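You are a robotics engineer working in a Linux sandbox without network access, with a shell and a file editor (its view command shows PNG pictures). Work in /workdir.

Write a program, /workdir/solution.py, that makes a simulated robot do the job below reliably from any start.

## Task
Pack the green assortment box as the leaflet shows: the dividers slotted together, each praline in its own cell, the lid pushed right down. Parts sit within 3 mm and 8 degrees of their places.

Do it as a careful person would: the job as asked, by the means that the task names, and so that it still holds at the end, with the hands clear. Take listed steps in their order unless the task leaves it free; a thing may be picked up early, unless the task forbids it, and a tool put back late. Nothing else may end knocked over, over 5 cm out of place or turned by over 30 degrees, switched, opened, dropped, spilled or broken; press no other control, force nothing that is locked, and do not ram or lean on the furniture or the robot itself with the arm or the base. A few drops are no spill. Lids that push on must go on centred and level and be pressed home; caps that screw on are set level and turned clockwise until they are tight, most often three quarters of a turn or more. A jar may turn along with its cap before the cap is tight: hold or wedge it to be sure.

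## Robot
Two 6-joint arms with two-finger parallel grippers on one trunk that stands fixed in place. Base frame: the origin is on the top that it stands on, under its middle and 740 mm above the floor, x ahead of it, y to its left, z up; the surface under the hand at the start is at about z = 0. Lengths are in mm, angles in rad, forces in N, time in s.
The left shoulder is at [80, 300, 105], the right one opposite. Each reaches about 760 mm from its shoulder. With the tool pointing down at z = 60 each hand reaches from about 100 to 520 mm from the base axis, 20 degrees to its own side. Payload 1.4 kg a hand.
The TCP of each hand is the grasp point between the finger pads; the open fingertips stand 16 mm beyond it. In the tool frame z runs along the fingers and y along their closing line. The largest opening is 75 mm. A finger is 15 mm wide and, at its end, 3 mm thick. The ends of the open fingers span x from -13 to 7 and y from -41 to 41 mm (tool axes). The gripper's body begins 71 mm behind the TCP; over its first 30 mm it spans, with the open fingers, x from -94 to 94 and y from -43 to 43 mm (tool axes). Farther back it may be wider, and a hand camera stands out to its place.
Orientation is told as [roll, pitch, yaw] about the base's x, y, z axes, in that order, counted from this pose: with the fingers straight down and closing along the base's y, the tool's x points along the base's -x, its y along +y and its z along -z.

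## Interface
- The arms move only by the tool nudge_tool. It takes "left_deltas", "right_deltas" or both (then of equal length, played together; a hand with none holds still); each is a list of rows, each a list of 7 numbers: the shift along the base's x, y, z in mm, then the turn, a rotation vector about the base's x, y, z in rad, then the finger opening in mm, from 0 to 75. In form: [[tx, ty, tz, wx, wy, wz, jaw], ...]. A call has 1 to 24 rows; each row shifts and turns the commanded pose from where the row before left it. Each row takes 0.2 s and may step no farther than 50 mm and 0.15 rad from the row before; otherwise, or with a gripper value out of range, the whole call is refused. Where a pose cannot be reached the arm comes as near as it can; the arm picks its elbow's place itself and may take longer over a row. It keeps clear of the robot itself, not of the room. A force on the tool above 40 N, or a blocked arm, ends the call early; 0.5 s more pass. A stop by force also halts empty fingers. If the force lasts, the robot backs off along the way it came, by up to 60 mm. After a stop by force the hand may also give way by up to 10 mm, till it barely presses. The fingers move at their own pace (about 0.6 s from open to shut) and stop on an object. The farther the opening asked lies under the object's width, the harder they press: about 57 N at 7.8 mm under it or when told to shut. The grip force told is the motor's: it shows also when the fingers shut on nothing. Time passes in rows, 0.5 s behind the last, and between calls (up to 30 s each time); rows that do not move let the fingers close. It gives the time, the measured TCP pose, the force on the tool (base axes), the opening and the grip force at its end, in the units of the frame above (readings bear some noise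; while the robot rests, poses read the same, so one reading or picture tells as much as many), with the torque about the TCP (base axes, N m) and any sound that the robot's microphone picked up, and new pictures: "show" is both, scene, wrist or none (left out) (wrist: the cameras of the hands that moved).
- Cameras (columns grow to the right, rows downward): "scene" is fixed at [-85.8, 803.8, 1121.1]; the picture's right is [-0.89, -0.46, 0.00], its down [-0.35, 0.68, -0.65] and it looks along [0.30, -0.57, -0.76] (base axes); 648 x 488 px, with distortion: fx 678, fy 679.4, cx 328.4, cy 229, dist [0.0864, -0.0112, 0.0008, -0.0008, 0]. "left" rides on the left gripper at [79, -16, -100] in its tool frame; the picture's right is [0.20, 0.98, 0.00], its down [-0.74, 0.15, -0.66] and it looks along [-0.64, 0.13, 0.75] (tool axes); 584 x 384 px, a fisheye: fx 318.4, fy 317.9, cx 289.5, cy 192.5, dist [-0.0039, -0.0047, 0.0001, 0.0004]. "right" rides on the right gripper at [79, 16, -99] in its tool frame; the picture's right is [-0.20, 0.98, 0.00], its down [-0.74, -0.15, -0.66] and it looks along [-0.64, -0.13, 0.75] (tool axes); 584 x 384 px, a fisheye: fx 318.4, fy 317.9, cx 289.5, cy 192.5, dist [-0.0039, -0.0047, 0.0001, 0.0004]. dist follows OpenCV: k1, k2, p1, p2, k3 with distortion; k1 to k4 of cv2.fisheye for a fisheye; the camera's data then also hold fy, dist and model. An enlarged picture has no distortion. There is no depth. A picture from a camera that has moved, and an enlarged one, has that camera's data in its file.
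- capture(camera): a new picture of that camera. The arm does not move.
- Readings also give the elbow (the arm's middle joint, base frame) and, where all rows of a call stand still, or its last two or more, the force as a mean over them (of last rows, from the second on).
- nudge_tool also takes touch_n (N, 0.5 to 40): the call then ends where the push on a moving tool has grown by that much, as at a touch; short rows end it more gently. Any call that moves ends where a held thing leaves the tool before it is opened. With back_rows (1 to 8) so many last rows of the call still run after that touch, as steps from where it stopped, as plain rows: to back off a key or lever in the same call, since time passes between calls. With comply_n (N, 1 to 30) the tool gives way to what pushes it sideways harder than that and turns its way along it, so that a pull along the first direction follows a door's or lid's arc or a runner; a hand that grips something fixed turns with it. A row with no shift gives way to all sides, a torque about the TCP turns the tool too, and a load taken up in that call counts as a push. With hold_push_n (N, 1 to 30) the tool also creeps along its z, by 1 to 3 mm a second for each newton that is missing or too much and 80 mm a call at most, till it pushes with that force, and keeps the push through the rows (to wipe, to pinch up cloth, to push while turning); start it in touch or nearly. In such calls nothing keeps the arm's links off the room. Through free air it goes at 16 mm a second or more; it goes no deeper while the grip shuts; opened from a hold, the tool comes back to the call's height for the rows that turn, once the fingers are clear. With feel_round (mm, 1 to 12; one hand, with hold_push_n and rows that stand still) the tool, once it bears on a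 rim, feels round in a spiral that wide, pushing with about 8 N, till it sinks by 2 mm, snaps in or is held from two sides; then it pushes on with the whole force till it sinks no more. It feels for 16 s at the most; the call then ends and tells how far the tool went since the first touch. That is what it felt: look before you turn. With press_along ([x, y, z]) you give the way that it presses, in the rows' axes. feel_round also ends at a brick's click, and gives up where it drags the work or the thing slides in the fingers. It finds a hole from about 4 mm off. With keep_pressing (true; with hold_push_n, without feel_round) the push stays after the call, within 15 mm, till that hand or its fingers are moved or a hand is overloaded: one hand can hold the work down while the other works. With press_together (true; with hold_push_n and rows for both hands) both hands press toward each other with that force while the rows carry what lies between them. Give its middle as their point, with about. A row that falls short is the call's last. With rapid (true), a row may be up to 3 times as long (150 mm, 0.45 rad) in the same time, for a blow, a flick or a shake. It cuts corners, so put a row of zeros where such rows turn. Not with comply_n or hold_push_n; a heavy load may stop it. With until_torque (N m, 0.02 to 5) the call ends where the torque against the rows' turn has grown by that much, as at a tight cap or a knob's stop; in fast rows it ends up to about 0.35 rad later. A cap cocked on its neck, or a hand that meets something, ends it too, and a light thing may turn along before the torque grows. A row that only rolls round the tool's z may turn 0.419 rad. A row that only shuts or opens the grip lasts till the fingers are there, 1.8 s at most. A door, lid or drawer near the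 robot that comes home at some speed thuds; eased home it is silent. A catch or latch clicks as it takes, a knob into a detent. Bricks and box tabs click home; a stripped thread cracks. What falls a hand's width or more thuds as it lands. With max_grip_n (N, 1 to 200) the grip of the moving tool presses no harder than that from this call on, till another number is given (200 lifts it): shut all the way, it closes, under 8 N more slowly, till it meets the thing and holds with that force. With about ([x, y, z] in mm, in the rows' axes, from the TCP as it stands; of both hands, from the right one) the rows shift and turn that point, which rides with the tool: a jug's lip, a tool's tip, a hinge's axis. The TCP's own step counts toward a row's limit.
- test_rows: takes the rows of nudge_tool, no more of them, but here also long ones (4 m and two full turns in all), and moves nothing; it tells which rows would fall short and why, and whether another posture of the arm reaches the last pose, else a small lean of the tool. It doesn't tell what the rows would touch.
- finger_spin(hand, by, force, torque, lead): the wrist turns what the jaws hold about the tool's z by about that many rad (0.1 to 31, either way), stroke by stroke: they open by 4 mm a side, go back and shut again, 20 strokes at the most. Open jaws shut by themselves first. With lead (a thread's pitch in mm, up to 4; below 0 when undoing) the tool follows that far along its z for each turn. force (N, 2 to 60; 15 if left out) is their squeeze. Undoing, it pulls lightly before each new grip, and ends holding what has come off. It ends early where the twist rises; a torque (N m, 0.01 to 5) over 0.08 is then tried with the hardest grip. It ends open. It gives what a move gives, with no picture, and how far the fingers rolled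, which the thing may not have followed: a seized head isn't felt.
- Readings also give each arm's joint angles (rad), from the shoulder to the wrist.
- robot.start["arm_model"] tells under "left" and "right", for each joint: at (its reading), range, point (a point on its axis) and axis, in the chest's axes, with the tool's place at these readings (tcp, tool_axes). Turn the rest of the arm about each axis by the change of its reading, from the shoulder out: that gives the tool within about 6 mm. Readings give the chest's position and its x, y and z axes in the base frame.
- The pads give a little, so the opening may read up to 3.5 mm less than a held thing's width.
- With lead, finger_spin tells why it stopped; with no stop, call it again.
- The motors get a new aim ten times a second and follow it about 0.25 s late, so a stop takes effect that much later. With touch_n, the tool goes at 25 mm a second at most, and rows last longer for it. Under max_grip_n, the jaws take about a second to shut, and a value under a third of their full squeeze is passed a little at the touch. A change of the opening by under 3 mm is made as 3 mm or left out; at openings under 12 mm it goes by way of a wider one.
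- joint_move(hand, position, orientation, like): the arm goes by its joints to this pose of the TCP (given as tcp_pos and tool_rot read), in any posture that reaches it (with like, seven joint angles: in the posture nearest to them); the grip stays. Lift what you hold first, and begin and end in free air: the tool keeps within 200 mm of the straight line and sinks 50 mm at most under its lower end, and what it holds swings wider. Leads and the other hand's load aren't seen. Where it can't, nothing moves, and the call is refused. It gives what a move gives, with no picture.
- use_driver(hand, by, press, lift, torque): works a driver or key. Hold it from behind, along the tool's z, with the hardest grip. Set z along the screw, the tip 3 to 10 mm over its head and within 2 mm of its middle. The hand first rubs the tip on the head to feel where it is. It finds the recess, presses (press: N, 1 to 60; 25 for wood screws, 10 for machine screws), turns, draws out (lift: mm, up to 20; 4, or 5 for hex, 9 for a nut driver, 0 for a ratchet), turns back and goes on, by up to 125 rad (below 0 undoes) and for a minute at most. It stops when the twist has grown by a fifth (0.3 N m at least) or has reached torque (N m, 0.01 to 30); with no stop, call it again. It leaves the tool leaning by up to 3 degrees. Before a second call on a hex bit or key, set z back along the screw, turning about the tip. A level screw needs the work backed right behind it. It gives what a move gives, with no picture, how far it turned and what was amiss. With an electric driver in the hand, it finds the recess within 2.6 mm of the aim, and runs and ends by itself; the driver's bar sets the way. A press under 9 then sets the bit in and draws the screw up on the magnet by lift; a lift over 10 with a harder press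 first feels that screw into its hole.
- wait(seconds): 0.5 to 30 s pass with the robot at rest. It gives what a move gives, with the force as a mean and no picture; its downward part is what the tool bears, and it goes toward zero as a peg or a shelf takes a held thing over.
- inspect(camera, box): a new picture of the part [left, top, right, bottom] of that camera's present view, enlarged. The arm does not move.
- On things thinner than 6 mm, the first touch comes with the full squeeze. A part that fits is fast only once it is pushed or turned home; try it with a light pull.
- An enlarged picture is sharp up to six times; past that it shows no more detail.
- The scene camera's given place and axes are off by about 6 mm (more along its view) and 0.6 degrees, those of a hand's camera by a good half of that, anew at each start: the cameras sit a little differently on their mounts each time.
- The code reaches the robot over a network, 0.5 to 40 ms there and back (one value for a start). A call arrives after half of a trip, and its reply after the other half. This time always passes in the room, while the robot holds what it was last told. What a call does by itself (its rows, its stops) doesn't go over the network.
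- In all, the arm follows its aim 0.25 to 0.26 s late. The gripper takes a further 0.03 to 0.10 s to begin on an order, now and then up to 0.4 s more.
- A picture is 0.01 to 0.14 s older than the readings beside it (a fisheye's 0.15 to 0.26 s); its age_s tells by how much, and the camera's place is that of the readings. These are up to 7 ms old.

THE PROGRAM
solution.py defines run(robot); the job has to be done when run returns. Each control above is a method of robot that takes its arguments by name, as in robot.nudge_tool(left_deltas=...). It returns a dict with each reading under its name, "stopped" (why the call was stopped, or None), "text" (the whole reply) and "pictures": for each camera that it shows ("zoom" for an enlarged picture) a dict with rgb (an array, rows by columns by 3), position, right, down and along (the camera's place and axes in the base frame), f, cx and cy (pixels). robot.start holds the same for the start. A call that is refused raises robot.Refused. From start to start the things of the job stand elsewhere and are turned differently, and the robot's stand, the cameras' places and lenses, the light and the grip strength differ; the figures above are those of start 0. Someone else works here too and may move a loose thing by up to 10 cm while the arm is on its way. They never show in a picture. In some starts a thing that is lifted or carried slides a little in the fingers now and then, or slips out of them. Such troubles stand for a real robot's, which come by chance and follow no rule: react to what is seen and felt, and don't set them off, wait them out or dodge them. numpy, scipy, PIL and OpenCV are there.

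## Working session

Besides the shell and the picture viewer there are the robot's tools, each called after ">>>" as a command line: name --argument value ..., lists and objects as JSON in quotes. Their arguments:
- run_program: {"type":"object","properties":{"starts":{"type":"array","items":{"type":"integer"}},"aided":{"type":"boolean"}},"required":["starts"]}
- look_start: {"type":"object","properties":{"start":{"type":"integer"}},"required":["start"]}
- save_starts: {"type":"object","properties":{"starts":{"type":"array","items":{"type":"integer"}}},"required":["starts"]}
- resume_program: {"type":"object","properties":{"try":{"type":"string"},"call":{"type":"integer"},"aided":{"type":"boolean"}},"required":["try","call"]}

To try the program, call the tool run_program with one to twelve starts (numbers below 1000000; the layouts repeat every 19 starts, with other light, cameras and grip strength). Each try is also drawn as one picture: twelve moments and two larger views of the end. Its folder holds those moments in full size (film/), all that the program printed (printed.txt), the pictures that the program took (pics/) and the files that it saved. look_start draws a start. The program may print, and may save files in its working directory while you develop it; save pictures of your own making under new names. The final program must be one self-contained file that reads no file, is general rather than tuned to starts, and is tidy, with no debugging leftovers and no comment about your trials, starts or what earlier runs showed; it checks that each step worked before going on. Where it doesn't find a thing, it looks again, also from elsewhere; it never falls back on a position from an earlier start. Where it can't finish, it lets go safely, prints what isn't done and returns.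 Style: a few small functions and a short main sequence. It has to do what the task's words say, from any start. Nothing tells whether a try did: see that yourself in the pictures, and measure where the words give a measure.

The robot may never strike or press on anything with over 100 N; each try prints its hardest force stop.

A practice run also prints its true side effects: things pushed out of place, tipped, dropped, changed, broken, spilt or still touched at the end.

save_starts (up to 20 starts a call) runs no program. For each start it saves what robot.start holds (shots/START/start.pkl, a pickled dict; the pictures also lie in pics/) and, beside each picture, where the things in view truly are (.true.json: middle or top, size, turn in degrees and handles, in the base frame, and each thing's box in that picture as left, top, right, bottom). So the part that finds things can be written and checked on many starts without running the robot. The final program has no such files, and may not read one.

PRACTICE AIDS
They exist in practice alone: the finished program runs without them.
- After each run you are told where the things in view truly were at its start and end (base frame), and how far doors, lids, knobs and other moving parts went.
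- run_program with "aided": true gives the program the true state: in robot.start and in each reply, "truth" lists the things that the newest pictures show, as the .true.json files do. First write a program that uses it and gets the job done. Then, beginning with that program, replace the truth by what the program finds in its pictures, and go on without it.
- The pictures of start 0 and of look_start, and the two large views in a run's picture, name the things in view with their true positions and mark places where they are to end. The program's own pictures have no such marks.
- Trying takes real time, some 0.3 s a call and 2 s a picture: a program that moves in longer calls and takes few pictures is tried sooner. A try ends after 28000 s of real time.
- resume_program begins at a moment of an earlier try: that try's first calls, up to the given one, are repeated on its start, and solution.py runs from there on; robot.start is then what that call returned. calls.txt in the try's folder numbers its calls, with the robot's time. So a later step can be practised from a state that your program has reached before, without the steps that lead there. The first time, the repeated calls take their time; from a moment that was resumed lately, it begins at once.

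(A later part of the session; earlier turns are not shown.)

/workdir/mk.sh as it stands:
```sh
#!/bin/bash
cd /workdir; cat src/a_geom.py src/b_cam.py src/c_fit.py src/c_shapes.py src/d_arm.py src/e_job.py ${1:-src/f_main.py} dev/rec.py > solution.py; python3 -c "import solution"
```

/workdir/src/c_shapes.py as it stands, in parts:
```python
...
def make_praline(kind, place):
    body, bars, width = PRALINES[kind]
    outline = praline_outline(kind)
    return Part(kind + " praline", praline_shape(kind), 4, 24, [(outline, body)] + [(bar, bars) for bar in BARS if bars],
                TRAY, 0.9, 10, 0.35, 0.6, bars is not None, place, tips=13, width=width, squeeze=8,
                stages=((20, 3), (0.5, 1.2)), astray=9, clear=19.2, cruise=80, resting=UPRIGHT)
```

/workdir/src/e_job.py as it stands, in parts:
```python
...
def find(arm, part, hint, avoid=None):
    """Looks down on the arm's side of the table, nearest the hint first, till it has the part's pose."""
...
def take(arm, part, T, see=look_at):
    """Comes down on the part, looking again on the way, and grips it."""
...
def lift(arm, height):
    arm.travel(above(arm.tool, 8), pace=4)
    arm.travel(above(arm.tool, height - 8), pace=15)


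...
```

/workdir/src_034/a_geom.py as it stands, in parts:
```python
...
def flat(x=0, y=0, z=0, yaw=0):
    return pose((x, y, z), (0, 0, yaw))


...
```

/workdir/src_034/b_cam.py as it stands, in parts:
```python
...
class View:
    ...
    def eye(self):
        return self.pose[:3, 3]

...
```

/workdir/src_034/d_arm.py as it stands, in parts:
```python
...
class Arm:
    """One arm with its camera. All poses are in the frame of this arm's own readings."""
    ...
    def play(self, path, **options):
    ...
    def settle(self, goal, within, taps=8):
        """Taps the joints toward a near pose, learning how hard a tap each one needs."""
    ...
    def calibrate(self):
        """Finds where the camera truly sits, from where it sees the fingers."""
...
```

```bash
cd /workdir && cat > dev/m_grip2.py <<'EOF'


def run(robot):
    arm = Arm(robot, "right"); arm.calibrate()
    rng = np.random.default_rng(int(abs(robot.start['right_tcp_pos'][2]) * 10))
    k0 = rng.integers(2)
    for k, kind in enumerate(("raspberry", "white", "dark", "orange", "violet", "pistachio")):
        part = make_praline(kind, np.eye(4)); w = part.width
        T = find(arm, part, np.array([280, -255.]))
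        real = arm.fingers
        class Stop(Exception): pass
        def stop(*a): raise Stop
        arm.fingers = stop
        try: take(arm, part, T)
        except Stop: pass
        except Setback: arm.fingers = real; lift(arm, 30); continue
        arm.fingers = real
        out = []; base = arm.tool; method = 'BC'[(k + k0) % 2]
        for i in range(20):
            if i:
                arm.settle(base @ flat(0, rng.uniform(-1, 1), 0, rng.uniform(-.03, .03)), 0.5, 2)
            rest = arm.q + arm.slack
            arm.play([rest])
            if method == 'C':
                arm.jaw = w + 1.5; arm.play([rest], max_grip_n=200)
            t, g0 = arm.reply['time'], arm.gap
            arm.jaw = w - 3.2; arm.play([rest], max_grip_n=200)
            g, f = arm.gap, arm.reply['right_grasp_force']; t = arm.reply['time'] - t
            arm.play([rest, rest])
            g2, f2 = arm.gap, arm.reply['right_grasp_force']
            out.append('%.1f/%.0f%s%s' % (g2 - w, f2, '(%.1f/%.0f)' % (g - w, f) * (abs(f - f2) > 2), '[%.1fs]' % t * (t > 1.25)))
            arm.jaw = w + 9.6 + rng.uniform(-.5, .5); arm.play([rest], max_grip_n=200)
            if f2 < 0.5: break
        print('cyc', method, kind[:4], ' '.join(out))
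        lift(arm, 30)
EOF
./mk.sh dev/m_grip2.py
```

```text
(no output)
```

>>> run_program --starts '[12,14,66,62]' --aided true

```text
start 12: the program ran to its end; ended at 471 s after 459 calls; force stops 0; side effects: wj white broken; wj raspberry broken; wj orange broken; wj violet broken; picture: runs/036_start12/film.png
truly, at the start (base frame, mm): assortment box middle [304.0, 2.0, 11.0], turned -47.0 degrees; long divider middle [297.0, 266.0, 14.0], turned -100.0 degrees; short divider middle [219.0, 280.0, 14.0], turned -100.0 degrees; short divider middle [258.0, 273.0, 14.0], turned -100.0 degrees; dark praline middle [339.0, -245.0, 16.0], turned -62.0 degrees; white praline middle [273.0, -185.0, 16.0], turned -130.0 degrees; raspberry praline middle [339.0, -305.0, 16.0], turned -45.0 degrees; pistachio praline middle [273.0, -305.0, 16.0], turned -96.0 degrees; orange praline middle [339.0, -185.0, 16.0], turned -79.0 degrees; violet praline middle [273.0, -245.0, 16.0], turned -113.0 degrees; assortment box lid middle [403.0, 298.0, 34.0], turned -161.0 degrees; divider rack middle [292.0, 267.0, 5.0], turned -100.0 degrees; praline tray middle [306.0, -245.0, 4.0], turned -90.0 degrees; leaflet middle [568.0, -22.0, 133.0], turned -90.0 degrees
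truly, at the end (base frame, mm): assortment box middle [304.0, 2.0, 11.0], turned -47.0 degrees; long divider middle [297.0, 266.0, 14.0], turned -100.0 degrees; short divider middle [219.0, 280.0, 14.0], turned -100.0 degrees; short divider middle [258.0, 273.0, 14.0], turned -100.0 degrees; dark praline middle [340.0, -245.0, 16.0], turned -61.0 degrees; white praline middle [274.0, -186.0, 16.0], turned -129.0 degrees; raspberry praline middle [339.0, -306.0, 16.0], turned -45.0 degrees; pistachio praline middle [275.0, -304.0, 16.0], turned -95.0 degrees; orange praline middle [341.0, -185.0, 16.0], turned -75.0 degrees; violet praline middle [274.0, -245.0, 16.0], turned -114.0 degrees; assortment box lid middle [403.0, 298.0, 34.0], turned -161.0 degrees; praline tray middle [306.0, -245.0, 4.0], turned -90.0 degrees; divider rack middle [292.0, 267.0, 5.0], turned -100.0 degrees; leaflet middle [568.0, -22.0, 133.0], turned -90.0 degrees

start 14: the program ran to its end; ended at 385 s after 375 calls; force stops 0; side effects: wj dark broken; wj white broken; wj raspberry broken; wj orange broken; wj violet broken; picture: runs/036_start14/film.png
truly, at the start (base frame, mm): assortment box middle [227.0, 57.0, 11.0], turned 171.0 degrees; long divider middle [296.0, 286.0, 14.0], turned -70.0 degrees; short divider middle [221.0, 259.0, 14.0], turned -70.0 degrees; short divider middle [259.0, 272.0, 14.0], turned -70.0 degrees; dark praline middle [338.0, -241.0, 16.0], turned -63.0 degrees; white praline middle [273.0, -181.0, 16.0], turned -131.0 degrees; raspberry praline middle [338.0, -301.0, 16.0], turned -46.0 degrees; pistachio praline middle [272.0, -301.0, 16.0], turned -97.0 degrees; orange praline middle [339.0, -181.0, 16.0],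 turned -80.0 degrees; violet praline middle [273.0, -241.0, 16.0], turned -114.0 degrees; assortment box lid middle [354.0, 306.0, 35.0], turned -70.0 degrees; divider rack middle [292.0, 284.0, 5.0], turned -70.0 degrees; praline tray middle [305.0, -241.0, 4.0], turned -91.0 degrees; leaflet middle [544.0, -122.0, 133.0], turned -82.0 degrees
truly, at the end (base frame, mm): assortment box middle [227.0, 57.0, 11.0], turned 171.0 degrees; long divider middle [296.0, 286.0, 14.0], turned -70.0 degrees; short divider middle [221.0, 259.0, 14.0], turned -70.0 degrees; short divider middle [259.0, 272.0, 14.0], turned -70.0 degrees; dark praline middle [336.0, -241.0, 16.0], turned -60.0 degrees; white praline middle [263.0, -175.0, 16.0], turned -133.0 degrees; raspberry praline middle [337.0, -302.0, 16.0], turned -46.0 degrees; pistachio praline middle [272.0, -301.0, 16.0], turned -96.0 degrees; orange praline middle [300.0, -189.0, 16.0], turned -78.0 degrees; violet praline middle [271.0, -240.0, 16.0], turned -113.0 degrees; assortment box lid middle [354.0, 306.0, 35.0], turned -70.0 degrees; praline tray middle [305.0, -241.0, 4.0], turned -91.0 degrees; divider rack middle [292.0, 284.0, 5.0], turned -70.0 degrees; leaflet middle [544.0, -122.0, 133.0], turned -82.0 degrees

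start 66: the program ran to its end; ended at 596 s after 613 calls; force stops 0; side effects: wj white broken; wj raspberry broken; wj violet broken; picture: runs/036_start66/film.png
truly, at the start (base frame, mm): assortment box middle [280.0, -123.0, 11.0], turned 119.0 degrees; long divider middle [284.0, 166.0, 14.0], turned -94.0 degrees; short divider middle [204.0, 172.0, 14.0], turned -94.0 degrees; short divider middle [244.0, 169.0, 14.0], turned -94.0 degrees; dark praline middle [339.0, -345.0, 16.0], turned -62.0 degrees; white praline middle [273.0, -285.0, 16.0], turned -130.0 degrees; raspberry praline middle [339.0, -405.0, 16.0], turned -45.0 degrees; pistachio praline middle [273.0, -405.0, 16.0], turned -96.0 degrees; orange praline middle [339.0, -285.0, 16.0], turned -79.0 degrees; violet praline middle [273.0, -345.0, 16.0], turned -113.0 degrees; assortment box lid middle [383.0, 229.0, 32.0], turned -78.0 degrees; leaflet middle [514.0, -181.0, 133.0], turned -90.0 degrees; praline tray middle [306.0, -345.0, 4.0], turned -90.0 degrees; divider rack middle [279.0, 166.0, 5.0], turned -94.0 degrees
truly, at the end (base frame, mm): assortment box middle [280.0, -123.0, 11.0], turned 119.0 degrees; long divider middle [284.0, 166.0, 14.0], turned -94.0 degrees; short divider middle [204.0, 172.0, 14.0], turned -94.0 degrees; short divider middle [244.0, 169.0, 14.0], turned -94.0 degrees; dark praline middle [339.0, -342.0, 16.0], turned -61.0 degrees; white praline middle [272.0, -284.0, 16.0], turned -129.0 degrees; raspberry praline middle [340.0, -405.0, 16.0], turned -44.0 degrees; pistachio praline middle [274.0, -405.0, 16.0], turned -96.0 degrees; orange praline middle [340.0, -285.0, 16.0], turned -80.0 degrees; violet praline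 middle [274.0, -346.0, 16.0], turned -113.0 degrees; assortment box lid middle [383.0, 229.0, 32.0], turned -78.0 degrees; praline tray middle [306.0, -345.0, 4.0], turned -90.0 degrees; divider rack middle [279.0, 166.0, 5.0], turned -94.0 degrees; leaflet middle [514.0, -181.0, 133.0], turned -90.0 degrees

start 62: the program ran to its end; ended at 458 s after 452 calls; force stops 0; side effects: wj white broken; wj raspberry broken; picture: runs/036_start62/film.png
truly, at the start (base frame, mm): assortment box middle [296.0, 121.0, 11.0], turned -51.0 degrees; long divider middle [290.0, 355.0, 14.0], turned -99.0 degrees; short divider middle [211.0, 368.0, 14.0], turned -99.0 degrees; short divider middle [250.0, 362.0, 14.0], turned -99.0 degrees; dark praline middle [339.0, -145.0, 16.0], turned -62.0 degrees; white praline middle [273.0, -85.0, 16.0], turned -130.0 degrees; raspberry praline middle [339.0, -205.0, 16.0], turned -45.0 degrees; pistachio praline middle [273.0, -205.0, 16.0], turned -96.0 degrees; orange praline middle [339.0, -85.0, 16.0], turned -79.0 degrees; violet praline middle [273.0, -145.0, 16.0], turned -113.0 degrees; assortment box lid middle [396.0, 395.0, 33.0], turned -3.0 degrees; divider rack middle [285.0, 356.0, 5.0], turned -99.0 degrees; praline tray middle [306.0, -145.0, 4.0], turned -90.0 degrees; leaflet middle [531.0, 11.0, 133.0], turned -96.0 degrees
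truly, at the end (base frame, mm): assortment box middle [296.0, 121.0, 11.0], turned -51.0 degrees; long divider middle [290.0, 355.0, 14.0], turned -99.0 degrees; short divider middle [211.0, 368.0, 14.0], turned -99.0 degrees; short divider middle [250.0, 362.0, 14.0], turned -99.0 degrees; dark praline middle [296.0, -110.0, 16.0], turned -59.0 degrees; white praline middle [273.0, -85.0, 16.0], turned -130.0 degrees; raspberry praline middle [340.0, -204.0, 16.0], turned -44.0 degrees; pistachio praline middle [274.0, -206.0, 16.0], turned -97.0 degrees; orange praline middle [341.0, -84.0, 16.0], turned -79.0 degrees; violet praline middle [274.0, -145.0, 16.0], turned -113.0 degrees; assortment box lid middle [396.0, 395.0, 33.0], turned -3.0 degrees; praline tray middle [306.0, -145.0, 4.0], turned -90.0 degrees; divider rack middle [285.0, 356.0, 5.0], turned -99.0 degrees; leaflet middle [531.0, 11.0, 133.0], turned -96.0 degrees
```

```bash
cd /workdir; grep -h "^cyc" runs/036_*/full.txt | sort | cut -c1-260
```

```text
cyc B dark -1.7/6 -2.4/10 -1.9/8 -3.5/0[2.2s]
cyc B dark -1.9/8 -2.2/11 -1.9/8 -2.2/11 -1.9/8 -2.2/12 -1.9/8 -2.2/10 -1.9/7 -2.2/11 -1.9/8 -2.2/12 -1.9/7 -2.2/10 -1.9/7 -2.2/10 -1.9/7 -2.2/11 -1.9/7 -2.2/11
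cyc B oran -2.0/6 -2.0/6 -2.0/6 -2.0/6 -2.0/6 -2.0/6 -2.0/6 -2.0/6 -2.0/6 -2.0/6 -2.0/6 -2.0/6 -2.0/6 -2.0/6 -2.0/6 -2.0/5 -2.0/6 -2.0/6 -2.0/6 -2.0/6
cyc B oran -2.2/6 -2.2/6 -2.2/6 -2.2/6 -2.2/6 -2.2/6 -2.2/6 -2.2/6 -2.2/6 -2.2/6 -2.2/7 -2.2/6 -2.2/6 -2.2/6 -2.2/6 -2.2/6 -2.2/6 -2.2/6 -2.2/6 -2.2/6
cyc B pist -1.9/7[1.5s] -1.9/8[1.3s] -1.9/8[1.4s] -1.9/8[1.5s] -1.9/8[1.4s] -1.9/12(-2.3/23) -1.9/7 -1.9/7[1.6s] -1.9/7[1.5s] -1.9/7[1.4s] -1.9/8[1.5s] -1.9/8[1.4s] -1.9/12[1.4s] -1.9/6 -1.9/8[1.4s] -1.9/8[1.6s] -1.9/8[1.5s] -1.9/8[1.4s] -1.9/8[1.8s] -1.9/8[1.
cyc B pist -1.9/8[1.6s] -1.9/6 -1.9/8[1.5s] -1.9/7 -1.9/7[1.4s] -1.7/7 -1.9/8[1.5s] -1.9/6 -1.9/7[1.5s] -1.9/8[1.4s] -1.7/6 -1.7/8[1.5s] -1.9/7[1.5s] -1.9/8[1.4s] -1.9/6 -1.9/8(-2.5/23) -1.9/7 -1.9/8[1.4s] -1.9/7 -1.9/8[1.4s]
cyc B rasp -2.4/11 -1.8/8 -2.7/4[2.0s] -3.5/0[2.3s]
cyc B rasp -3.1/0[2.1s]
cyc B viol -1.8/6 -2.3/10 -2.1/7 -2.3/8[1.5s] -1.8/7 -3.7/0[2.1s]
cyc B viol -1.9/8 -2.3/11 -1.9/8 -2.8/4(-3.0/18) -3.4/9[1.7s] -2.7/4 -3.6/9 -2.7/4 -3.6/0[1.8s]
cyc B whit -2.9/0[1.8s]
cyc B whit -3.1/0[2.0s]
cyc C dark -2.2/7 -1.9/7 -2.9/4[1.9s] -3.9/10 -3.9/9 -3.9/9 -3.9/9 -3.9/9 -3.9/10 -3.9/9 -3.9/10 -3.9/9 -3.5/9 -2.9/4 -3.9/10[1.6s] -3.9/9 -3.9/10 -3.9/10 -3.9/10 -3.9/9
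cyc C oran -1.8/6 -3.5/0[1.9s]
cyc C oran -3.5/0[2.0s]
cyc C pist -1.9/11[1.4s] -1.9/11[1.7s] -1.9/12[1.3s] -1.9/11[1.4s] -1.9/12[1.6s] -1.9/12(-2.3/21) -1.9/11[1.7s] -1.9/12[1.9s] -1.9/11[1.7s] -1.9/11[1.4s] -1.9/11[1.3s] -1.9/11[1.6s] -1.9/12(-2.3/21) -1.9/11[1.7s] -1.9/11[1.5s] -1.9/12[1.6s] -1.9/11(-2.3/20) -1
cyc C pist -2.0/11[1.6s] -1.8/6 -2.0/12[1.7s] -1.8/7 -2.0/11(-2.0/20) -2.0/11(-2.2/20) -1.8/6 -2.0/11[1.4s] -2.0/11[1.4s] -1.8/7 -2.0/11(-2.0/21) -1.8/6 -2.0/10(-2.2/20) -1.8/6 -2.0/11[1.4s] -1.8/7 -2.0/10(-2.0/20) -2.0/7[1.7s] -2.0/7[1.5s] -2.0/6[1.4s]
cyc C rasp -2.4/9 -2.4/7 -2.4/6 -2.0/6 -2.0/6 -2.0/6 -2.0/5 -2.0/6 -2.0/5 -2.0/6 -3.0/0(-3.7/26)
cyc C rasp -2.8/10 -3.3/0[1.9s]
cyc C viol -1.9/6 -2.5/5(-3.2/16) -2.9/5 -3.5/0[1.7s]
cyc C viol -2.0/6 -2.0/6 -3.0/4[1.9s] -4.8/12[1.8s] -4.2/8 -3.0/1 -3.0/1 -3.0/1 -2.8/1 -4.5/8 -3.0/1 -3.0/1 -3.0/0[5.5s]
cyc C whit -2.7/0[2.0s]
cyc C whit -3.3/0[2.1s]
```

```bash
cd /workdir && ls dev; for r in 025_start14 026_start1 027_start1 028_start10 029_start12 030_start1; do echo == $r; grep -v " fit \|TEXT" runs/$r/full.txt | cut -c1-330 | head -14; done
```

```text
an1.py
an2.py
an3.py
an4.py
an5.py
an6.py
an7.py
base.py
col.py
d_arm_old.py
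dv.py
ed.py
fit.py
g.py
g2.py
g3.py
g4.py
ikc.py
lay.py
lib.py
m.py
m_grip.py
m_grip2.py
m_lid.py
m_settle.py
mkhunt.py
mkwide.py
mont.py
plot.py
reach.py
rec.py
s.sh
slides.py
t1.py
t10.py
t11.py
t12.py
t13.py
t14.py
t15.py
t16.py
t17.py
t18.py
t19.py
t2.py
t20.py
t21.py
t22.py
t23.py
t24.py
t25.py
t26.py
t27.py
t28.py
t29.py
t3.py
t4.py
t5.py
t6.py
t7.py
t8.py
t9.py
taps.py
taps2.py
taps3.py
tp.py
tq.py
tr.py
v.py
ws.py
z.py
== 025_start14
== 026_start1
== 027_start1
== 028_start10
one: plain5 raspberry 50 20.6/16 20.9/11
plain5 raspberry 20.6/16 20.9/11 20.9/11 20.9/11 20.6/14 20.9/12 20.6/14 20.9/11 20.6/14 20.9/12 20.9/11 20.6/15 20.9/12 20.9/11 20.6/14 20.9/12 20.6/14 20.9/12 20.9/11 20.6/14 20.9/11 20.9/11 20.6/14 20.9/11 20.9/10 20.6/15 20.9/12 20.9/11 20.6/14 20.9/12 20.6/14 20.9/11 20.9/11 20.6/14 20.9/12 20.9/10 20.6/14 20.9/11 20.6/15 2
one: cap4 white 50 25.7/4 24.0/6
cap4 white 25.7/4 25.4/5 25.2/4 25.0/7 24.7/7 25.4/4 25.4/5 25.2/5 25.0/7 25.7/3 24.5/6 25.2/4 24.5/6 25.2/4 24.5/7 25.0/3 24.5/7 24.2/7 24.0/8 24.5/6 24.2/8 24.0/7 24.0/8 24.0/8 24.0/8 24.0/8 24.0/8 24.0/8 24.5/6 24.2/7 24.0/8 24.0/8 24.0/8 24.2/5 24.0/7 24.0/8 24.0/8 24.0/6 24.0/8 23.8/8 24.0/6 24.0/5 24.0/7 24.0/6 24.0/5 24.0
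one: cap2 dark 50 22.6/4 20.4/5
cap2 dark 22.6/4 22.6/5 23.0/2 23.3/0 22.8/3 22.6/4 22.6/4 23.0/2 22.8/3 23.0/2 22.8/4 22.6/5 22.6/5 22.8/2 22.8/4 22.6/5 22.6/5 22.8/3 22.8/4 22.6/5 22.6/5 21.1/7(18) 20.9/6 20.6/6 20.6/7 20.4/6 20.6/6 20.4/6 20.4/6 20.6/5 20.6/5 20.4/5 20.4/5 20.4/6 20.4/6 20.4/5 21.1/2 20.9/4 20.4/5 20.4/6 20.4/5 20.4/5 21.1/3 20.4/6 21.1/2 2
one: cap4near orange 50 24.5/4 23.5/5
cap4near orange 24.5/4 24.0/6 24.0/6 23.3/6(20) 23.3/5 23.3/5 23.5/5 23.5/5 23.5/5 23.5/5 23.5/4 23.5/5 23.5/4 23.5/5 23.5/5 23.5/5 23.5/5 23.5/5 24.0/3 23.8/3 23.5/5 23.5/5 23.5/4 24.0/3 23.8/4 23.3/6(12) 23.3/5 23.3/5 23.3/5 23.5/5 23.5/5 23.5/5 23.5/5 23.5/5 23.5/5 23.5/6 23.5/5 23.5/5 23.5/5 23.5/5 23.5/6 23.5/5 23.5/5 23.5/
one: plain4.2 violet 50 20.6/11 20.6/10
plain4.2 violet 20.6/11 20.6/10 20.6/10 20.6/10 20.6/10 20.6/10 20.6/11 20.6/10 20.6/11 20.6/11 20.6/10 20.6/10 20.6/11 20.6/11 20.6/10 20.6/10 20.6/10 20.6/10 20.6/10 20.6/10 20.6/10 20.6/10 20.6/10 20.6/11 20.6/11 20.6/11 20.6/10 20.6/11 20.6/10 20.6/10 20.6/11 20.6/10 20.6/10 20.6/10 20.6/11 20.6/10 20.6/11 20.6/10 20.6/10 20
== 029_start12
one: 2 2 raspberry 16 4.3>-1.7/6 4.6>-3.8/6
cyc 2 2 raspberry 4.3>-1.7/6 4.3>-1.7/6 4.5>-1.7/6 4.5>-1.5/5 4.5>-1.5/6 4.5>-1.5/5 4.5>-1.5/5 4.5>-0.9/3 3.9>-2.6/6 4.5>-1.8/3 4.1>-2.2/4 3.7>-2.4/5 4.6>-1.8/3 4.3>-2.0/4 3.9>-2.4/4 4.6>-3.8/6
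one: 1 4 white 70 1.0>-1.3/4 1.2>-1.9/5
cyc 1 4 white 1.0>-1.3/4 0.6>-2.1/7 1.0>-1.3/4 0.6>-2.1/7 1.0>-1.3/4 0.6>-2.1/7 1.0>-1.9/6 1.2>-1.9/6 1.2>-1.9/5 1.2>-1.7/6 1.4>-1.7/5 1.4>-1.2/3 0.8>-1.9/6 1.2>-1.9/6 1.2>-1.9/5 1.2>-1.7/6 1.4>-1.2/3 0.8>-1.9/6 1.2>-1.9/6 1.2>-1.9/6 1.2>-1.9/6 1.2>-1.7/5 1.4>-1.2/3 0.8>-1.9/6 1.2>-1.9/6 1.2>-1.9/6 1.2>-1.7/5 1.4>-1.7/5 1.4>-1.7
one: 2 2 dark 45 4.1>-2.2/6 3.9>-2.6/3
cyc 2 2 dark 4.1>-2.2/6 3.7>-2.0/5 3.9>-2.0/6 3.9>-2.0/6 3.9>-2.0/5 3.9>-2.0/5 3.9>-1.7/2 4.4>-1.9/4 4.3>-2.0/5 4.1>-1.5/3 4.4>-1.3/1 3.7>-2.2/6 3.7>-1.7/3 4.4>-1.9/4 4.1>-2.0/5 4.1>-2.0/5 4.1>-2.0/5 3.9>-2.0/6 3.9>-2.0/5 3.9>-2.0/6 3.9>-2.0/6 3.9>-2.0/5 3.9>-2.0/5 3.9>-2.0/6 3.9>-2.0/5 3.9>-2.0/5 3.9>-2.0/5 3.9>-2.0/6 3.9>-1.7/
one: 1 2 orange 28 1.5>-1.5/5 0.8>-3.0/6(19)
cyc 1 2 orange 1.5>-1.5/5 1.4>-1.7/5 1.4>-1.7/6 1.4>-1.7/6 1.4>-1.2/3 0.8>-1.3/4 1.5>-1.0/2 1.0>-1.9/6 1.2>-1.9/6 1.2>-1.2/3 0.8>-1.3/4 1.5>-1.5/5 1.4>-1.7/5 1.4>-1.7/5 1.4>-1.7/5 1.4>-1.7/6 1.4>-1.7/5 1.4>-1.7/5 1.4>-1.7/6 1.4>-1.7/5 1.4>-1.7/5 1.4>-1.9/5 1.2>-1.9/5 1.2>-1.9/5 1.2>-1.9/5 1.2>-1.9/6 1.2>-1.2/3 0.8>-3.0/6(19)
one: 1 2 violet 2 0.9>-1.2/4 0.8>-3.4/5
cyc 1 2 violet 0.9>-1.2/4 0.8>-3.4/5
== 030_start1
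one: 8 rasp 45
cyc 4 8 raspberry 11.2>-2.1/10 10.9>-2.1/7 10.9>-2.1/9 8.7>-2.1/8 11.8>-2.1/8 10.0>-1.8/6 9.4>-1.5/5 11.5>-1.8/7 11.2>-2.1/10! 10.9>-2.1/10! 10.9>-2.4/10! 9.7>-1.8/6 9.1>-2.4/8 10.6>-2.7/10! 11.2>-2.1/6 11.8>-2.4/7 10.6>-2.7/10! 9.4>-2.1/7 10.9>-2.7/10 9.4>-2.1/7 9.7>-2.1/5 11.8>-2.7/10! 11.2>-2.4/8 9.7>-2.1/7 11.8>-2.1/6 10.9>-
one: 1 whit 3
cyc 4 1 white 11.2>-1.2/3 9.7>-4.6/9 9.4>-3.0/2
one: 5 dark 6
cyc 4 5 dark 10.7>-1.4/4 11.6>-2.0/7 9.2>-2.0/7 11.0>-1.4/4 11.6>-2.6/5 12.3>-2.6/5
one: 6 oran 3
cyc 4 6 orange 10.9>-2.4/5 10.6>-3.1/14! 9.6>-3.1/6
one: 7 viol 10
cyc 4 7 violet 10.8>-2.2/7 9.9>-1.9/6 11.1>-2.5/10! 11.4>-2.2/7 11.7>-2.2/8 10.8>-2.5/6 11.4>-2.9/8 11.1>-2.9/8 10.2>-2.9/6 9.2>-2.9/5grep: runs/025_start14/full.txt: No such file or directory
grep: runs/026_start1/full.txt: No such file or directory
grep: runs/027_start1/full.txt: No such file or directory
```

```bash
cd /workdir && python3 - <<'EOF'
import pickle
L=pickle.load(open('runs/036_start62/log.pkl','rb'))
seen=set()
for i,(n,a,r) in enumerate(L):
    if n not in seen:
        seen.add(n); print(n,[k for k in r.keys() if not k.startswith('left')], r['text'][:80] if n!='start' else '')
EOF
cat > dev/m_grip3.py <<'EOF'


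def run(robot):
    import time
    arm = Arm(robot, "right")
    def go(jaws, dz=0, **k):
        return robot.nudge_tool(right_deltas=[[0, 0, dz, 0, 0, 0, float(j)] for j in jaws], **k)
    r = robot.test_rows(right_deltas=[[0, 0, 1, 0, 0, 0, 50]])
    print('one:', list(r.keys()), r['text'][:200])
    for cap in (2, 5, 7.9, 8, 12, 20):
        out = []
        for n in (1, 2, 3, 4):
            a = go([70], max_grip_n=200)
            o = go([0] * n, dz=0.3 * (-1) ** n, max_grip_n=cap)
            out.append((o['time'] - a['time'], o['right_finger_gap'], o['right_grasp_force']))
            for _ in range(3):
                o = robot.wait(seconds=0.5)
                out.append((o['time'] - a['time'], o['right_finger_gap'], o['right_grasp_force']))
        print('cyc', cap, ' '.join('%.1f:%.1f/%.0f' % x for x in sorted(out)))
EOF
./mk.sh dev/m_grip3.py
```

```text
start ['stopped', 'text', 'time', 'right_tcp_pos', 'right_tool_rot', 'right_contact_force', 'right_wrist_torque', 'right_finger_gap', 'right_grasp_force', 'right_joint angles', 'right_elbow', 'chest position', 'chest axes', 'truth', 'pictures', 'arm_model'] 
joint_move ['stopped', 'text', 'time', 'right_tcp_pos', 'right_tool_rot', 'right_contact_force', 'right_wrist_torque', 'right_finger_gap', 'right_grasp_force', 'right_joint angles', 'right_elbow', 'chest position', 'chest axes', 'truth', 'pictures'] time: 0.7
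left_tcp_pos: [399.1, 293.1, 116.1]
left_tool_rot: [-0.017, 0.0, 0.011
inspect ['stopped', 'text', '1.37 times; it has an f, cx and cy of its own', 'truth', 'pictures'] 1.37 times; it has an f, cx and cy of its own
nudge_tool ['stopped', 'text', 'time', 'right_tcp_pos', 'right_tool_rot', 'right_contact_force', 'right_wrist_torque', 'right_finger_gap', 'right_grasp_force', 'right_joint angles', 'right_elbow', "right joints allow a turn about the tool's z of", 'chest position', 'chest axes', 'truth', 'pictures'] time: 3.6
left_tcp_pos: [399.1, 293.1, 116.1]
left_tool_rot: [-0.017, 0.0, 0.011
capture ['stopped', 'text', 'taken', 'truth', 'pictures'] taken
```

>>> run_program --starts '[12]' --aided true

```text
start 12: the program ran to its end; ended at 228 s after 121 calls; force stops 0; side effects: none; picture: runs/037_start12/film.png
truly, at the start (base frame, mm): assortment box middle [304.0, 2.0, 11.0], turned -47.0 degrees; long divider middle [297.0, 266.0, 14.0], turned -100.0 degrees; short divider middle [219.0, 280.0, 14.0], turned -100.0 degrees; short divider middle [258.0, 273.0, 14.0], turned -100.0 degrees; dark praline middle [339.0, -245.0, 16.0], turned -62.0 degrees; white praline middle [273.0, -185.0, 16.0], turned -130.0 degrees; raspberry praline middle [339.0, -305.0, 16.0], turned -45.0 degrees; pistachio praline middle [273.0, -305.0, 16.0], turned -96.0 degrees; orange praline middle [339.0, -185.0, 16.0], turned -79.0 degrees; violet praline middle [273.0, -245.0, 16.0], turned -113.0 degrees; assortment box lid middle [403.0, 298.0, 34.0], turned -161.0 degrees; divider rack middle [292.0, 267.0, 5.0], turned -100.0 degrees; praline tray middle [306.0, -245.0, 4.0], turned -90.0 degrees; leaflet middle [568.0, -22.0, 133.0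], turned -90.0 degrees
truly, at the end (base frame, mm): assortment box middle [304.0, 2.0, 11.0], turned -47.0 degrees; long divider middle [297.0, 266.0, 14.0], turned -100.0 degrees; short divider middle [219.0, 280.0, 14.0], turned -100.0 degrees; short divider middle [258.0, 273.0, 14.0], turned -100.0 degrees; dark praline middle [339.0, -245.0, 16.0], turned -62.0 degrees; white praline middle [273.0, -185.0, 16.0], turned -130.0 degrees; raspberry praline middle [339.0, -305.0, 16.0], turned -45.0 degrees; pistachio praline middle [273.0, -305.0, 16.0], turned -96.0 degrees; orange praline middle [339.0, -185.0, 16.0], turned -79.0 degrees; violet praline middle [273.0, -245.0, 16.0], turned -113.0 degrees; assortment box lid middle [403.0, 298.0, 34.0], turned -161.0 degrees; divider rack middle [292.0, 267.0, 5.0], turned -100.0 degrees; praline tray middle [306.0, -245.0, 4.0], turned -90.0 degrees; leaflet middle [568.0, -22.0, 133.0], turned -90.0 degrees
one: ['stopped', 'text', 'every row is in reach', 'truth', 'pictures'] every row is in reach
```

```bash
cd /workdir && cat runs/037_*/full.txt | cut -c1-400
```

```text
[1] TEXT every row is in reach
one: ['stopped', 'text', 'every row is in reach', 'truth', 'pictures'] every row is in reach
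cyc 2 4.9:0.0/0 5.2:0.0/25 5.5:0.0/26 5.7:0.0/0 5.9:0.0/0 6.2:0.0/25 6.5:0.0/26 6.7:0.0/0 7.0:0.0/0 7.2:0.0/24 7.6:0.0/26 7.7:0.0/0 8.0:0.0/0 8.2:0.0/24 8.6:0.0/26 8.7:0.0/0
cyc 5 4.9:0.0/0 5.1:0.4/0 5.4:0.0/0 5.5:0.0/0 5.9:0.0/0 6.2:0.4/0 6.4:0.0/0 6.6:0.0/0 6.9:0.0/0 7.2:0.4/0 7.4:0.0/0 7.6:0.0/0 8.0:0.0/0 8.2:0.4/0 8.5:0.0/0 8.6:0.0/0
cyc 7.9 4.8:0.0/42 5.1:0.0/35 5.4:0.0/25 5.5:0.0/30 5.8:0.0/42 6.2:0.0/35 6.4:0.0/24 6.5:0.0/31 6.8:0.0/42 7.2:0.0/35 7.4:0.0/24 7.6:0.0/31 7.9:0.0/41 8.2:0.0/35 8.4:0.0/25 8.6:0.0/30
cyc 8 5.0:0.9/0 5.1:0.2/0 5.4:0.0/36 5.9:0.7/0 6.0:0.9/0 6.1:0.2/0 6.4:0.0/36 6.9:0.7/0 7.0:0.9/0 7.2:0.2/0 7.4:0.0/36 8.0:0.7/0 8.0:0.9/0 8.2:0.2/0 8.4:0.0/36 9.0:0.7/0
cyc 12 4.9:0.0/31 5.0:0.0/31 5.3:0.0/25 5.5:0.0/31 5.9:0.0/31 6.0:0.0/32 6.4:0.0/25 6.5:0.0/31 6.9:0.0/31 7.0:0.0/31 7.4:0.0/24 7.5:0.0/31 8.0:0.0/31 8.0:0.0/32 8.4:0.0/25 8.6:0.0/31
cyc 20 4.9:0.0/27 5.2:0.0/26 5.3:0.0/26 5.6:0.0/3 6.0:0.0/26 6.2:0.0/25 6.3:0.0/26 6.6:0.0/2 7.0:0.0/27 7.2:0.0/26 7.4:0.0/25 7.6:0.0/2 8.0:0.0/26 8.3:0.0/26 8.4:0.0/25 8.6:0.0/2
```

```bash
cd /workdir && cat > dev/g5.py <<'EOF'
import pickle,sys,glob
import numpy as np
rows=[]
for d in sorted(glob.glob('/workdir/runs/03[01]*')):
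    L=[x for x in pickle.load(open(d+'/log.pkl','rb')) if 'time' in x[2]]
    for i,(n,a,r) in enumerate(L):
        if a.get('max_grip_n')==8 and a['right_deltas'][0][6]==0:
            p=L[i-1][2]; nx=L[i+1][2]
            rows.append((d[-11:],i,len(a['right_deltas']),p['right_finger_gap'],r['time']-p['time'],r['right_finger_gap'],r['right_grasp_force'],nx['right_finger_gap'],nx['right_grasp_force']))
print(len(rows))
import collections
print(sorted(collections.Counter((r[2],round(r[4],1)) for r in rows).items()))
for k,r in enumerate(rows):
    if r[6]>12 or abs(r[5]-r[7])>0.5 or (r[2]==1 and r[4]>1.75): print(r[:4],'dt %.1f'%r[4],r[5:],'prev final',rows[k-1][7:])
# F against phase
R=np.array([r[3:] for r in rows if r[2]==1])
for dt in (1.2,1.3,1.4,1.5,1.6,1.7):
    m=abs(R[:,1]-dt)<0.05
    if m.any(): print(dt,m.sum(),'travel',np.percentile(R[m,0]-R[m,2],[5,50,95]).round(1),'F',np.percentile(R[m,3],[5,50,95]).round(1))
t=R[:,0]-R[:,2]
for lo in np.arange(10,15,0.4):
    m=(t>=lo)&(t<lo+0.4)
    if m.any(): print('%.1f'%lo,m.sum(),np.percentile(R[m,3],[0,25,50,75,100]).round(1),np.percentile(R[m,1],[0,50,100]).round(1))
EOF
python3 dev/g5.py
```

```text
436
[((1, 1.3), 10), ((1, 1.4), 8), ((1, 1.5), 175), ((1, 1.6), 51), ((1, 1.7), 106), ((1, 1.8), 51), ((1, 1.9), 6), ((1, 2.0), 8), ((1, 2.1), 16), ((1, 2.2), 2), ((1, 2.3), 1), ((1, 2.4), 2)]
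('/030_start1', 37, 1, 35.6) dt 1.8 (21.7, 7.2, 21.7, 7.5) prev final (21.7, 8.0)
('/030_start1', 49, 1, 35.0) dt 1.7 (21.7, 9.8, 34.7, 0.1) prev final (22.0, 7.2)
('/030_start1', 51, 1, 34.7) dt 1.5 (21.7, 10.5, 34.7, 0.0) prev final (34.7, 0.1)
('/030_start1', 53, 1, 34.7) dt 1.6 (21.4, 10.5, 33.5, 0.0) prev final (34.7, 0.0)
('/030_start1', 58, 1, 32.9) dt 2.1 (21.4, 8.1, 21.4, 7.9) prev final (22.0, 6.5)
('/030_start1', 61, 1, 34.4) dt 1.7 (21.1, 10.1, 35.0, 0.0) prev final (21.4, 7.9)
('/030_start1', 66, 1, 35.6) dt 1.9 (21.4, 7.0, 21.4, 7.3) prev final (21.7, 6.5)
('/030_start1', 69, 1, 34.4) dt 1.5 (21.1, 9.7, 33.2, 0.1) prev final (21.4, 7.3)
('/030_start1', 83, 1, 35.6) dt 1.5 (21.1, 10.0, 35.0, 0.0) prev final (21.7, 5.3)
('/030_start1', 91, 1, 35.6) dt 1.8 (21.7, 5.4, 21.7, 5.7) prev final (21.7, 7.0)
('/030_start1', 127, 1, 34.4) dt 1.7 (21.1, 9.6, 35.3, 0.1) prev final (21.4, 8.3)
('/030_start1', 135, 1, 34.4) dt 1.5 (21.1, 9.6, 34.1, 0.1) prev final (21.4, 7.8)
('/030_start1', 137, 1, 34.1) dt 1.5 (21.1, 10.2, 34.1, 0.1) prev final (34.1, 0.1)
('/030_start1', 139, 1, 34.1) dt 1.5 (21.1, 10.5, 33.2, 0.0) prev final (34.1, 0.1)
('/030_start1', 141, 1, 33.2) dt 1.8 (21.1, 9.7, 34.1, 0.0) prev final (33.2, 0.0)
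('/030_start1', 143, 1, 34.1) dt 1.5 (21.1, 10.0, 34.1, 0.1) prev final (34.1, 0.0)
('/030_start1', 145, 1, 34.1) dt 1.5 (21.1, 10.8, 35.0, 0.1) prev final (34.1, 0.1)
('030_start10', 262, 1, 36.7) dt 1.5 (23.5, 10.1, 37.4, 0.1) prev final (35.0, 0.1)
('030_start10', 264, 1, 37.4) dt 1.8 (23.8, 8.1, 23.8, 7.4) prev final (37.4, 0.1)
('030_start10', 267, 1, 36.7) dt 1.5 (23.5, 9.8, 36.5, 0.1) prev final (23.8, 7.4)
('030_start10', 269, 1, 36.5) dt 2.0 (23.8, 7.6, 23.8, 7.5) prev final (36.5, 0.1)
('030_start10', 272, 1, 37.9) dt 1.8 (24.0, 7.7, 24.0, 7.4) prev final (23.8, 7.5)
('030_start10', 287, 1, 37.2) dt 1.8 (23.5, 9.1, 23.5, 9.0) prev final (24.2, 5.2)
('030_start10', 305, 1, 36.0) dt 1.3 (23.5, 9.7, 34.6, 0.0) prev final (24.0, 7.0)
('030_start10', 310, 1, 36.7) dt 1.5 (23.5, 9.9, 35.5, 0.0) prev final (23.8, 8.0)
('030_start10', 339, 1, 37.0) dt 1.5 (23.5, 9.6, 35.5, 0.0) prev final (24.0, 6.6)
('030_start10', 350, 1, 36.5) dt 2.0 (23.8, 7.5, 23.8, 7.4) prev final (23.5, 9.9)
('030_start10', 356, 1, 38.2) dt 1.9 (24.0, 6.1, 24.0, 6.0) prev final (24.0, 6.0)
('030_start10', 362, 1, 37.7) dt 1.8 (23.8, 8.1, 23.8, 7.7) prev final (23.5, 9.1)
('030_start10', 365, 1, 35.8) dt 1.3 (23.5, 9.7, 37.4, 0.1) prev final (23.8, 7.7)
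('030_start10', 376, 1, 37.7) dt 1.8 (23.8, 7.5, 23.8, 8.1) prev final (23.5, 8.8)
('030_start10', 379, 1, 36.7) dt 1.5 (23.5, 9.5, 36.5, 0.0) prev final (23.8, 8.1)
('030_start10', 381, 1, 36.5) dt 2.4 (23.8, 7.2, 23.8, 7.8) prev final (36.5, 0.0)
('030_start10', 387, 1, 35.8) dt 1.8 (23.5, 9.4, 23.5, 9.3) prev final (23.8, 7.7)
('030_start12', 156, 1, 36.7) dt 1.6 (23.6, 10.0, 36.5, 0.0) prev final (23.5, 9.3)
('030_start12', 158, 1, 36.5) dt 2.1 (23.9, 6.4, 23.9, 6.6) prev final (36.5, 0.0)
('030_start12', 164, 1, 38.2) dt 1.8 (23.9, 8.0, 23.9, 7.3) prev final (24.1, 6.2)
('030_start12', 173, 1, 36.9) dt 1.7 (23.6, 10.6, 35.5, 0.0) prev final (23.9, 7.1)
('030_start12', 175, 1, 35.5) dt 2.1 (23.9, 6.3, 23.9, 6.9) prev final (35.5, 0.0)
('030_start12', 199, 1, 36.2) dt 1.8 (24.1, 5.7, 24.1, 6.1) prev final (24.1, 5.9)
('030_start12', 202, 1, 38.2) dt 1.8 (24.1, 5.7, 24.1, 5.9) prev final (24.1, 6.1)
('030_start12', 211, 1, 36.7) dt 1.5 (23.6, 10.6, 36.5, 0.0) prev final (23.8, 8.2)
('030_start12', 213, 1, 36.5) dt 2.1 (23.9, 6.7, 23.9, 6.8) prev final (36.5, 0.0)
('030_start12', 243, 1, 37.4) dt 1.8 (23.8, 8.4, 23.8, 8.6) prev final (23.6, 10.2)
('030_start12', 246, 1, 37.6) dt 1.8 (23.8, 7.4, 23.8, 7.4) prev final (23.8, 8.6)
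('030_start12', 249, 1, 37.8) dt 1.8 (23.8, 7.8, 23.8, 7.8) prev final (23.8, 7.4)
('030_start12', 252, 1, 36.7) dt 1.6 (23.6, 10.3, 36.5, 0.1) prev final (23.8, 7.8)
('030_start12', 254, 1, 36.5) dt 2.1 (23.9, 7.0, 23.9, 6.7) prev final (36.5, 0.1)
('030_start12', 257, 1, 36.9) dt 1.7 (23.6, 9.5, 36.5, 0.1) prev final (23.9, 6.7)
('030_start12', 259, 1, 36.5) dt 2.1 (23.9, 6.7, 23.9, 6.6) prev final (36.5, 0.1)
('030_start12', 274, 1, 36.7) dt 1.5 (23.6, 10.7, 37.4, 0.1) prev final (23.8, 8.0)
('030_start12', 276, 1, 37.4) dt 1.8 (23.8, 8.2, 23.8, 8.5) prev final (37.4, 0.1)
('030_start14', 231, 1, 37.5) dt 1.8 (23.7, 7.1, 23.7, 7.7) prev final (23.7, 8.0)
('030_start14', 234, 1, 36.6) dt 1.5 (23.2, 9.7, 35.2, 0.1) prev final (23.7, 7.7)
('030_start14', 257, 1, 37.5) dt 1.8 (23.5, 8.0, 23.5, 6.9) prev final (23.7, 7.4)
('030_start14', 269, 1, 36.3) dt 1.5 (23.0, 9.6, 36.1, 0.0) prev final (23.5, 7.5)
('030_start14', 271, 1, 36.1) dt 2.0 (23.2, 7.5, 23.2, 7.0) prev final (36.1, 0.0)
('030_start14', 313, 1, 36.1) dt 1.6 (23.0, 9.7, 35.9, 0.1) prev final (23.2, 7.6)
('030_start14', 315, 1, 35.9) dt 2.0 (23.0, 7.2, 23.0, 7.3) prev final (35.9, 0.1)
('030_start14', 321, 1, 36.3) dt 1.8 (23.0, 9.2, 23.0, 9.2) prev final (23.5, 6.6)
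('/031_start1', 19, 1, 35.0) dt 1.8 (21.7, 8.8, 21.7, 9.4) prev final (23.2, 6.5)
('/031_start1', 171, 1, 37.5) dt 2.4 (24.2, 7.2, 24.2, 6.9) prev final (24.5, 9.7)
('/031_start1', 183, 1, 36.3) dt 1.8 (24.5, 5.3, 24.5, 5.5) prev final (24.5, 5.8)
('/031_start1', 266, 1, 35.6) dt 1.9 (22.0, 7.3, 22.0, 6.7) prev final (21.7, 10.3)
('/031_start1', 281, 1, 35.3) dt 1.8 (21.7, 9.0, 21.7, 8.8) prev final (22.3, 6.0)
('/031_start1', 332, 1, 35.3) dt 1.8 (21.7, 8.8, 21.7, 8.7) prev final (22.3, 5.7)
('/031_start1', 381, 1, 36.6) dt 2.0 (23.2, 8.2, 23.2, 8.3) prev final (23.6, 9.3)
('/031_start1', 502, 1, 35.0) dt 1.8 (21.1, 6.0, 21.1, 6.5) prev final (21.1, 7.6)
('/031_start1', 514, 1, 34.1) dt 1.8 (20.8, 9.8, 20.8, 9.4) prev final (21.1, 7.2)
('031_start12', 40, 1, 34.6) dt 2.2 (21.4, 6.7, 21.4, 7.3) prev final (21.6, 10.4)
('031_start12', 55, 1, 34.0) dt 2.1 (21.1, 7.2, 21.1, 7.3) prev final (21.1, 10.4)
('031_start12', 88, 1, 35.3) dt 1.8 (20.9, 7.8, 20.9, 7.9) prev final (21.2, 6.1)
('031_start12', 91, 1, 34.9) dt 1.8 (20.9, 8.3, 20.9, 8.1) prev final (20.9, 7.9)
('031_start12', 126, 1, 37.6) dt 2.1 (23.2, 15.4, 23.4, 7.5) prev final (20.5, 10.2)
('031_start12', 153, 1, 37.4) dt 1.8 (23.6, 8.0, 23.6, 7.7) prev final (23.4, 7.5)
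('031_start12', 202, 1, 33.8) dt 1.8 (22.1, 6.7, 22.1, 6.6) prev final (22.0, 9.7)
('031_start12', 214, 1, 36.4) dt 1.8 (22.3, 6.1, 22.3, 5.6) prev final (22.3, 6.1)
('031_start12', 259, 1, 34.0) dt 1.9 (22.3, 5.5, 22.3, 5.7) prev final (22.1, 7.6)
('031_start12', 341, 1, 38.2) dt 1.8 (23.9, 7.6, 23.9, 7.6) prev final (24.1, 5.9)
('031_start12', 368, 1, 37.1) dt 1.8 (23.6, 9.9, 23.6, 10.0) prev final (23.9, 7.6)
('031_start12', 371, 1, 35.6) dt 1.8 (24.1, 6.8, 24.1, 6.3) prev final (23.6, 10.0)
('031_start12', 488, 1, 34.2) dt 1.8 (20.7, 10.1, 20.7, 9.7) prev final (21.2, 6.1)
('031_start12', 491, 1, 33.7) dt 2.2 (20.5, 6.5, 20.5, 6.6) prev final (20.7, 9.7)
('031_start14', 46, 1, 34.5) dt 2.3 (20.9, 7.3, 20.9, 7.7) prev final (21.4, 9.9)
('031_start14', 52, 1, 35.6) dt 1.8 (20.9, 7.1, 20.9, 7.2) prev final (20.7, 10.1)
('031_start14', 76, 1, 38.0) dt 1.8 (24.8, 6.8, 24.8, 7.0) prev final (20.9, 7.2)
('031_start14', 154, 1, 38.9) dt 1.8 (25.1, 5.1, 25.1, 6.0) prev final (24.8, 6.8)
('031_start14', 163, 1, 38.0) dt 1.8 (24.4, 9.1, 24.4, 8.9) prev final (25.1, 5.9)
('031_start14', 166, 1, 37.5) dt 2.0 (24.6, 6.7, 24.6, 7.0) prev final (24.4, 8.9)
('031_start14', 274, 1, 35.0) dt 1.9 (21.9, 7.5, 21.9, 8.2) prev final (21.9, 8.4)
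('031_start14', 314, 1, 37.0) dt 1.8 (23.5, 8.9, 23.5, 8.5) prev final (22.3, 6.3)
('031_start14', 341, 1, 36.6) dt 2.1 (23.0, 6.5, 23.0, 5.8) prev final (23.5, 8.5)
('031_start14', 367, 1, 33.6) dt 2.0 (20.2, 7.5, 20.2, 8.0) prev final (22.5, 10.2)
('031_start14', 394, 1, 34.3) dt 1.8 (20.2, 7.7, 20.2, 7.8) prev final (20.2, 8.0)
('031_start14', 403, 1, 34.5) dt 1.8 (20.2, 8.1, 20.2, 8.2) prev final (20.5, 8.1)
('031_start14', 415, 1, 33.1) dt 2.1 (19.8, 7.8, 19.8, 8.3) prev final (20.0, 10.4)
('031_start18', 46, 1, 34.7) dt 2.1 (21.4, 8.8, 21.4, 9.3) prev final (21.8, 10.3)
('031_start18', 94, 1, 35.4) dt 1.8 (21.4, 8.7, 21.4, 8.1) prev final (21.1, 9.8)
('031_start18', 100, 1, 34.3) dt 2.1 (21.1, 9.3, 21.1, 9.1) prev final (21.1, 10.1)
('031_start18', 138, 1, 37.4) dt 2.1 (24.8, 9.5, 24.8, 9.5) prev final (21.4, 6.2)
('031_start18', 171, 1, 37.7) dt 2.1 (24.8, 9.7, 24.8, 9.6) prev final (24.8, 10.0)
('031_start18', 186, 1, 36.7) dt 1.4 (24.5, 15.7, 24.8, 9.4) prev final (24.8, 9.7)
('031_start18', 213, 1, 37.7) dt 2.0 (24.8, 10.0, 24.8, 9.4) prev final (24.8, 9.4)
('031_start18', 255, 1, 35.0) dt 1.8 (21.8, 9.9, 21.8, 10.0) prev final (25.2, 7.4)
('031_start18', 282, 1, 33.7) dt 1.8 (22.1, 7.0, 22.1, 7.4) prev final (21.8, 10.0)
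('031_start18', 294, 1, 35.0) dt 1.8 (21.8, 10.4, 21.8, 10.2) prev final (22.1, 8.3)
('031_start18', 333, 1, 33.7) dt 1.3 (21.1, 16.0, 21.1, 7.7) prev final (21.8, 9.6)
('031_start18', 388, 1, 36.4) dt 2.1 (23.8, 7.7, 23.8, 8.1) prev final (23.5, 10.2)
('031_start18', 400, 1, 37.1) dt 1.8 (23.5, 9.9, 23.5, 9.2) prev final (24.1, 5.6)
('031_start18', 403, 1, 35.7) dt 1.9 (23.8, 7.9, 23.8, 7.7) prev final (23.5, 9.2)
('031_start18', 454, 1, 35.7) dt 1.8 (23.8, 7.3, 23.8, 7.4) prev final (23.5, 9.1)
('031_start18', 511, 1, 32.3) dt 1.8 (21.1, 7.7, 21.1, 7.5) prev final (21.4, 5.5)
('031_start18', 520, 1, 35.0) dt 1.8 (21.1, 8.1, 21.1, 7.9) prev final (21.1, 8.1)
('031_start18', 550, 1, 34.0) dt 1.8 (20.7, 10.8, 20.7, 10.2) prev final (21.1, 8.3)
('031_start18', 553, 1, 34.7) dt 1.8 (21.1, 8.2, 21.1, 8.1) prev final (20.7, 10.2)
('031_start18', 559, 1, 33.7) dt 2.1 (20.7, 8.9, 20.7, 9.2) prev final (20.7, 11.1)
1.3 10 travel [10.6 12.  12.6] F [ 5.4  9.6 13.4]
1.4 8 travel [10.6 11.6 12.5] F [ 4.7  7.4 13.9]
1.5 175 travel [10.8 11.9 13.6] F [ 5.4  7.1 10.5]
1.6 51 travel [10.9 11.8 13.3] F [ 5.4  6.9 10.4]
1.7 106 travel [12.5 13.6 14.3] F [ 5.7  8.2 10.4]
10.0 1 [9.4 9.4 9.4 9.4 9.4] [1.5 1.5 1.5]
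10.4 12 [ 5.8  6.1  6.4  7.5 10. ] [1.3 1.5 1.6]
10.8 26 [4.6 6.5 7.6 7.8 8.5] [1.3 1.5 1.8]
11.2 30 [5.1 6.4 6.8 7.3 8.1] [1.5 1.5 2.1]
11.6 81 [ 4.7  5.6  6.1  6.6 11. ] [1.3 1.5 2.1]
12.0 22 [ 4.9  5.7  8.5  9.7 15.7] [1.3 1.5 1.8]
12.4 20 [ 6.4  7.3  8.   8.8 16. ] [1.3 1.7 2.4]
12.8 53 [ 6.7  7.5  9.7 10.2 10.8] [1.5 1.6 2.1]
13.2 109 [ 5.7  8.1  9.2  9.9 10.9] [1.5 1.7 2.4]
13.6 49 [5.1 6.1 7.5 8.1 9.3] [1.5 1.7 1.8]
14.0 27 [ 5.5  6.6  7.   7.6 15.4] [1.5 1.7 2.1]
14.4 4 [ 5.6  6.3  6.8  7.8 10. ] [1.5 1.7 1.8]
14.8 2 [6.  6.  6.1 6.2 6.2] [1.7 1.7 1.7]
```

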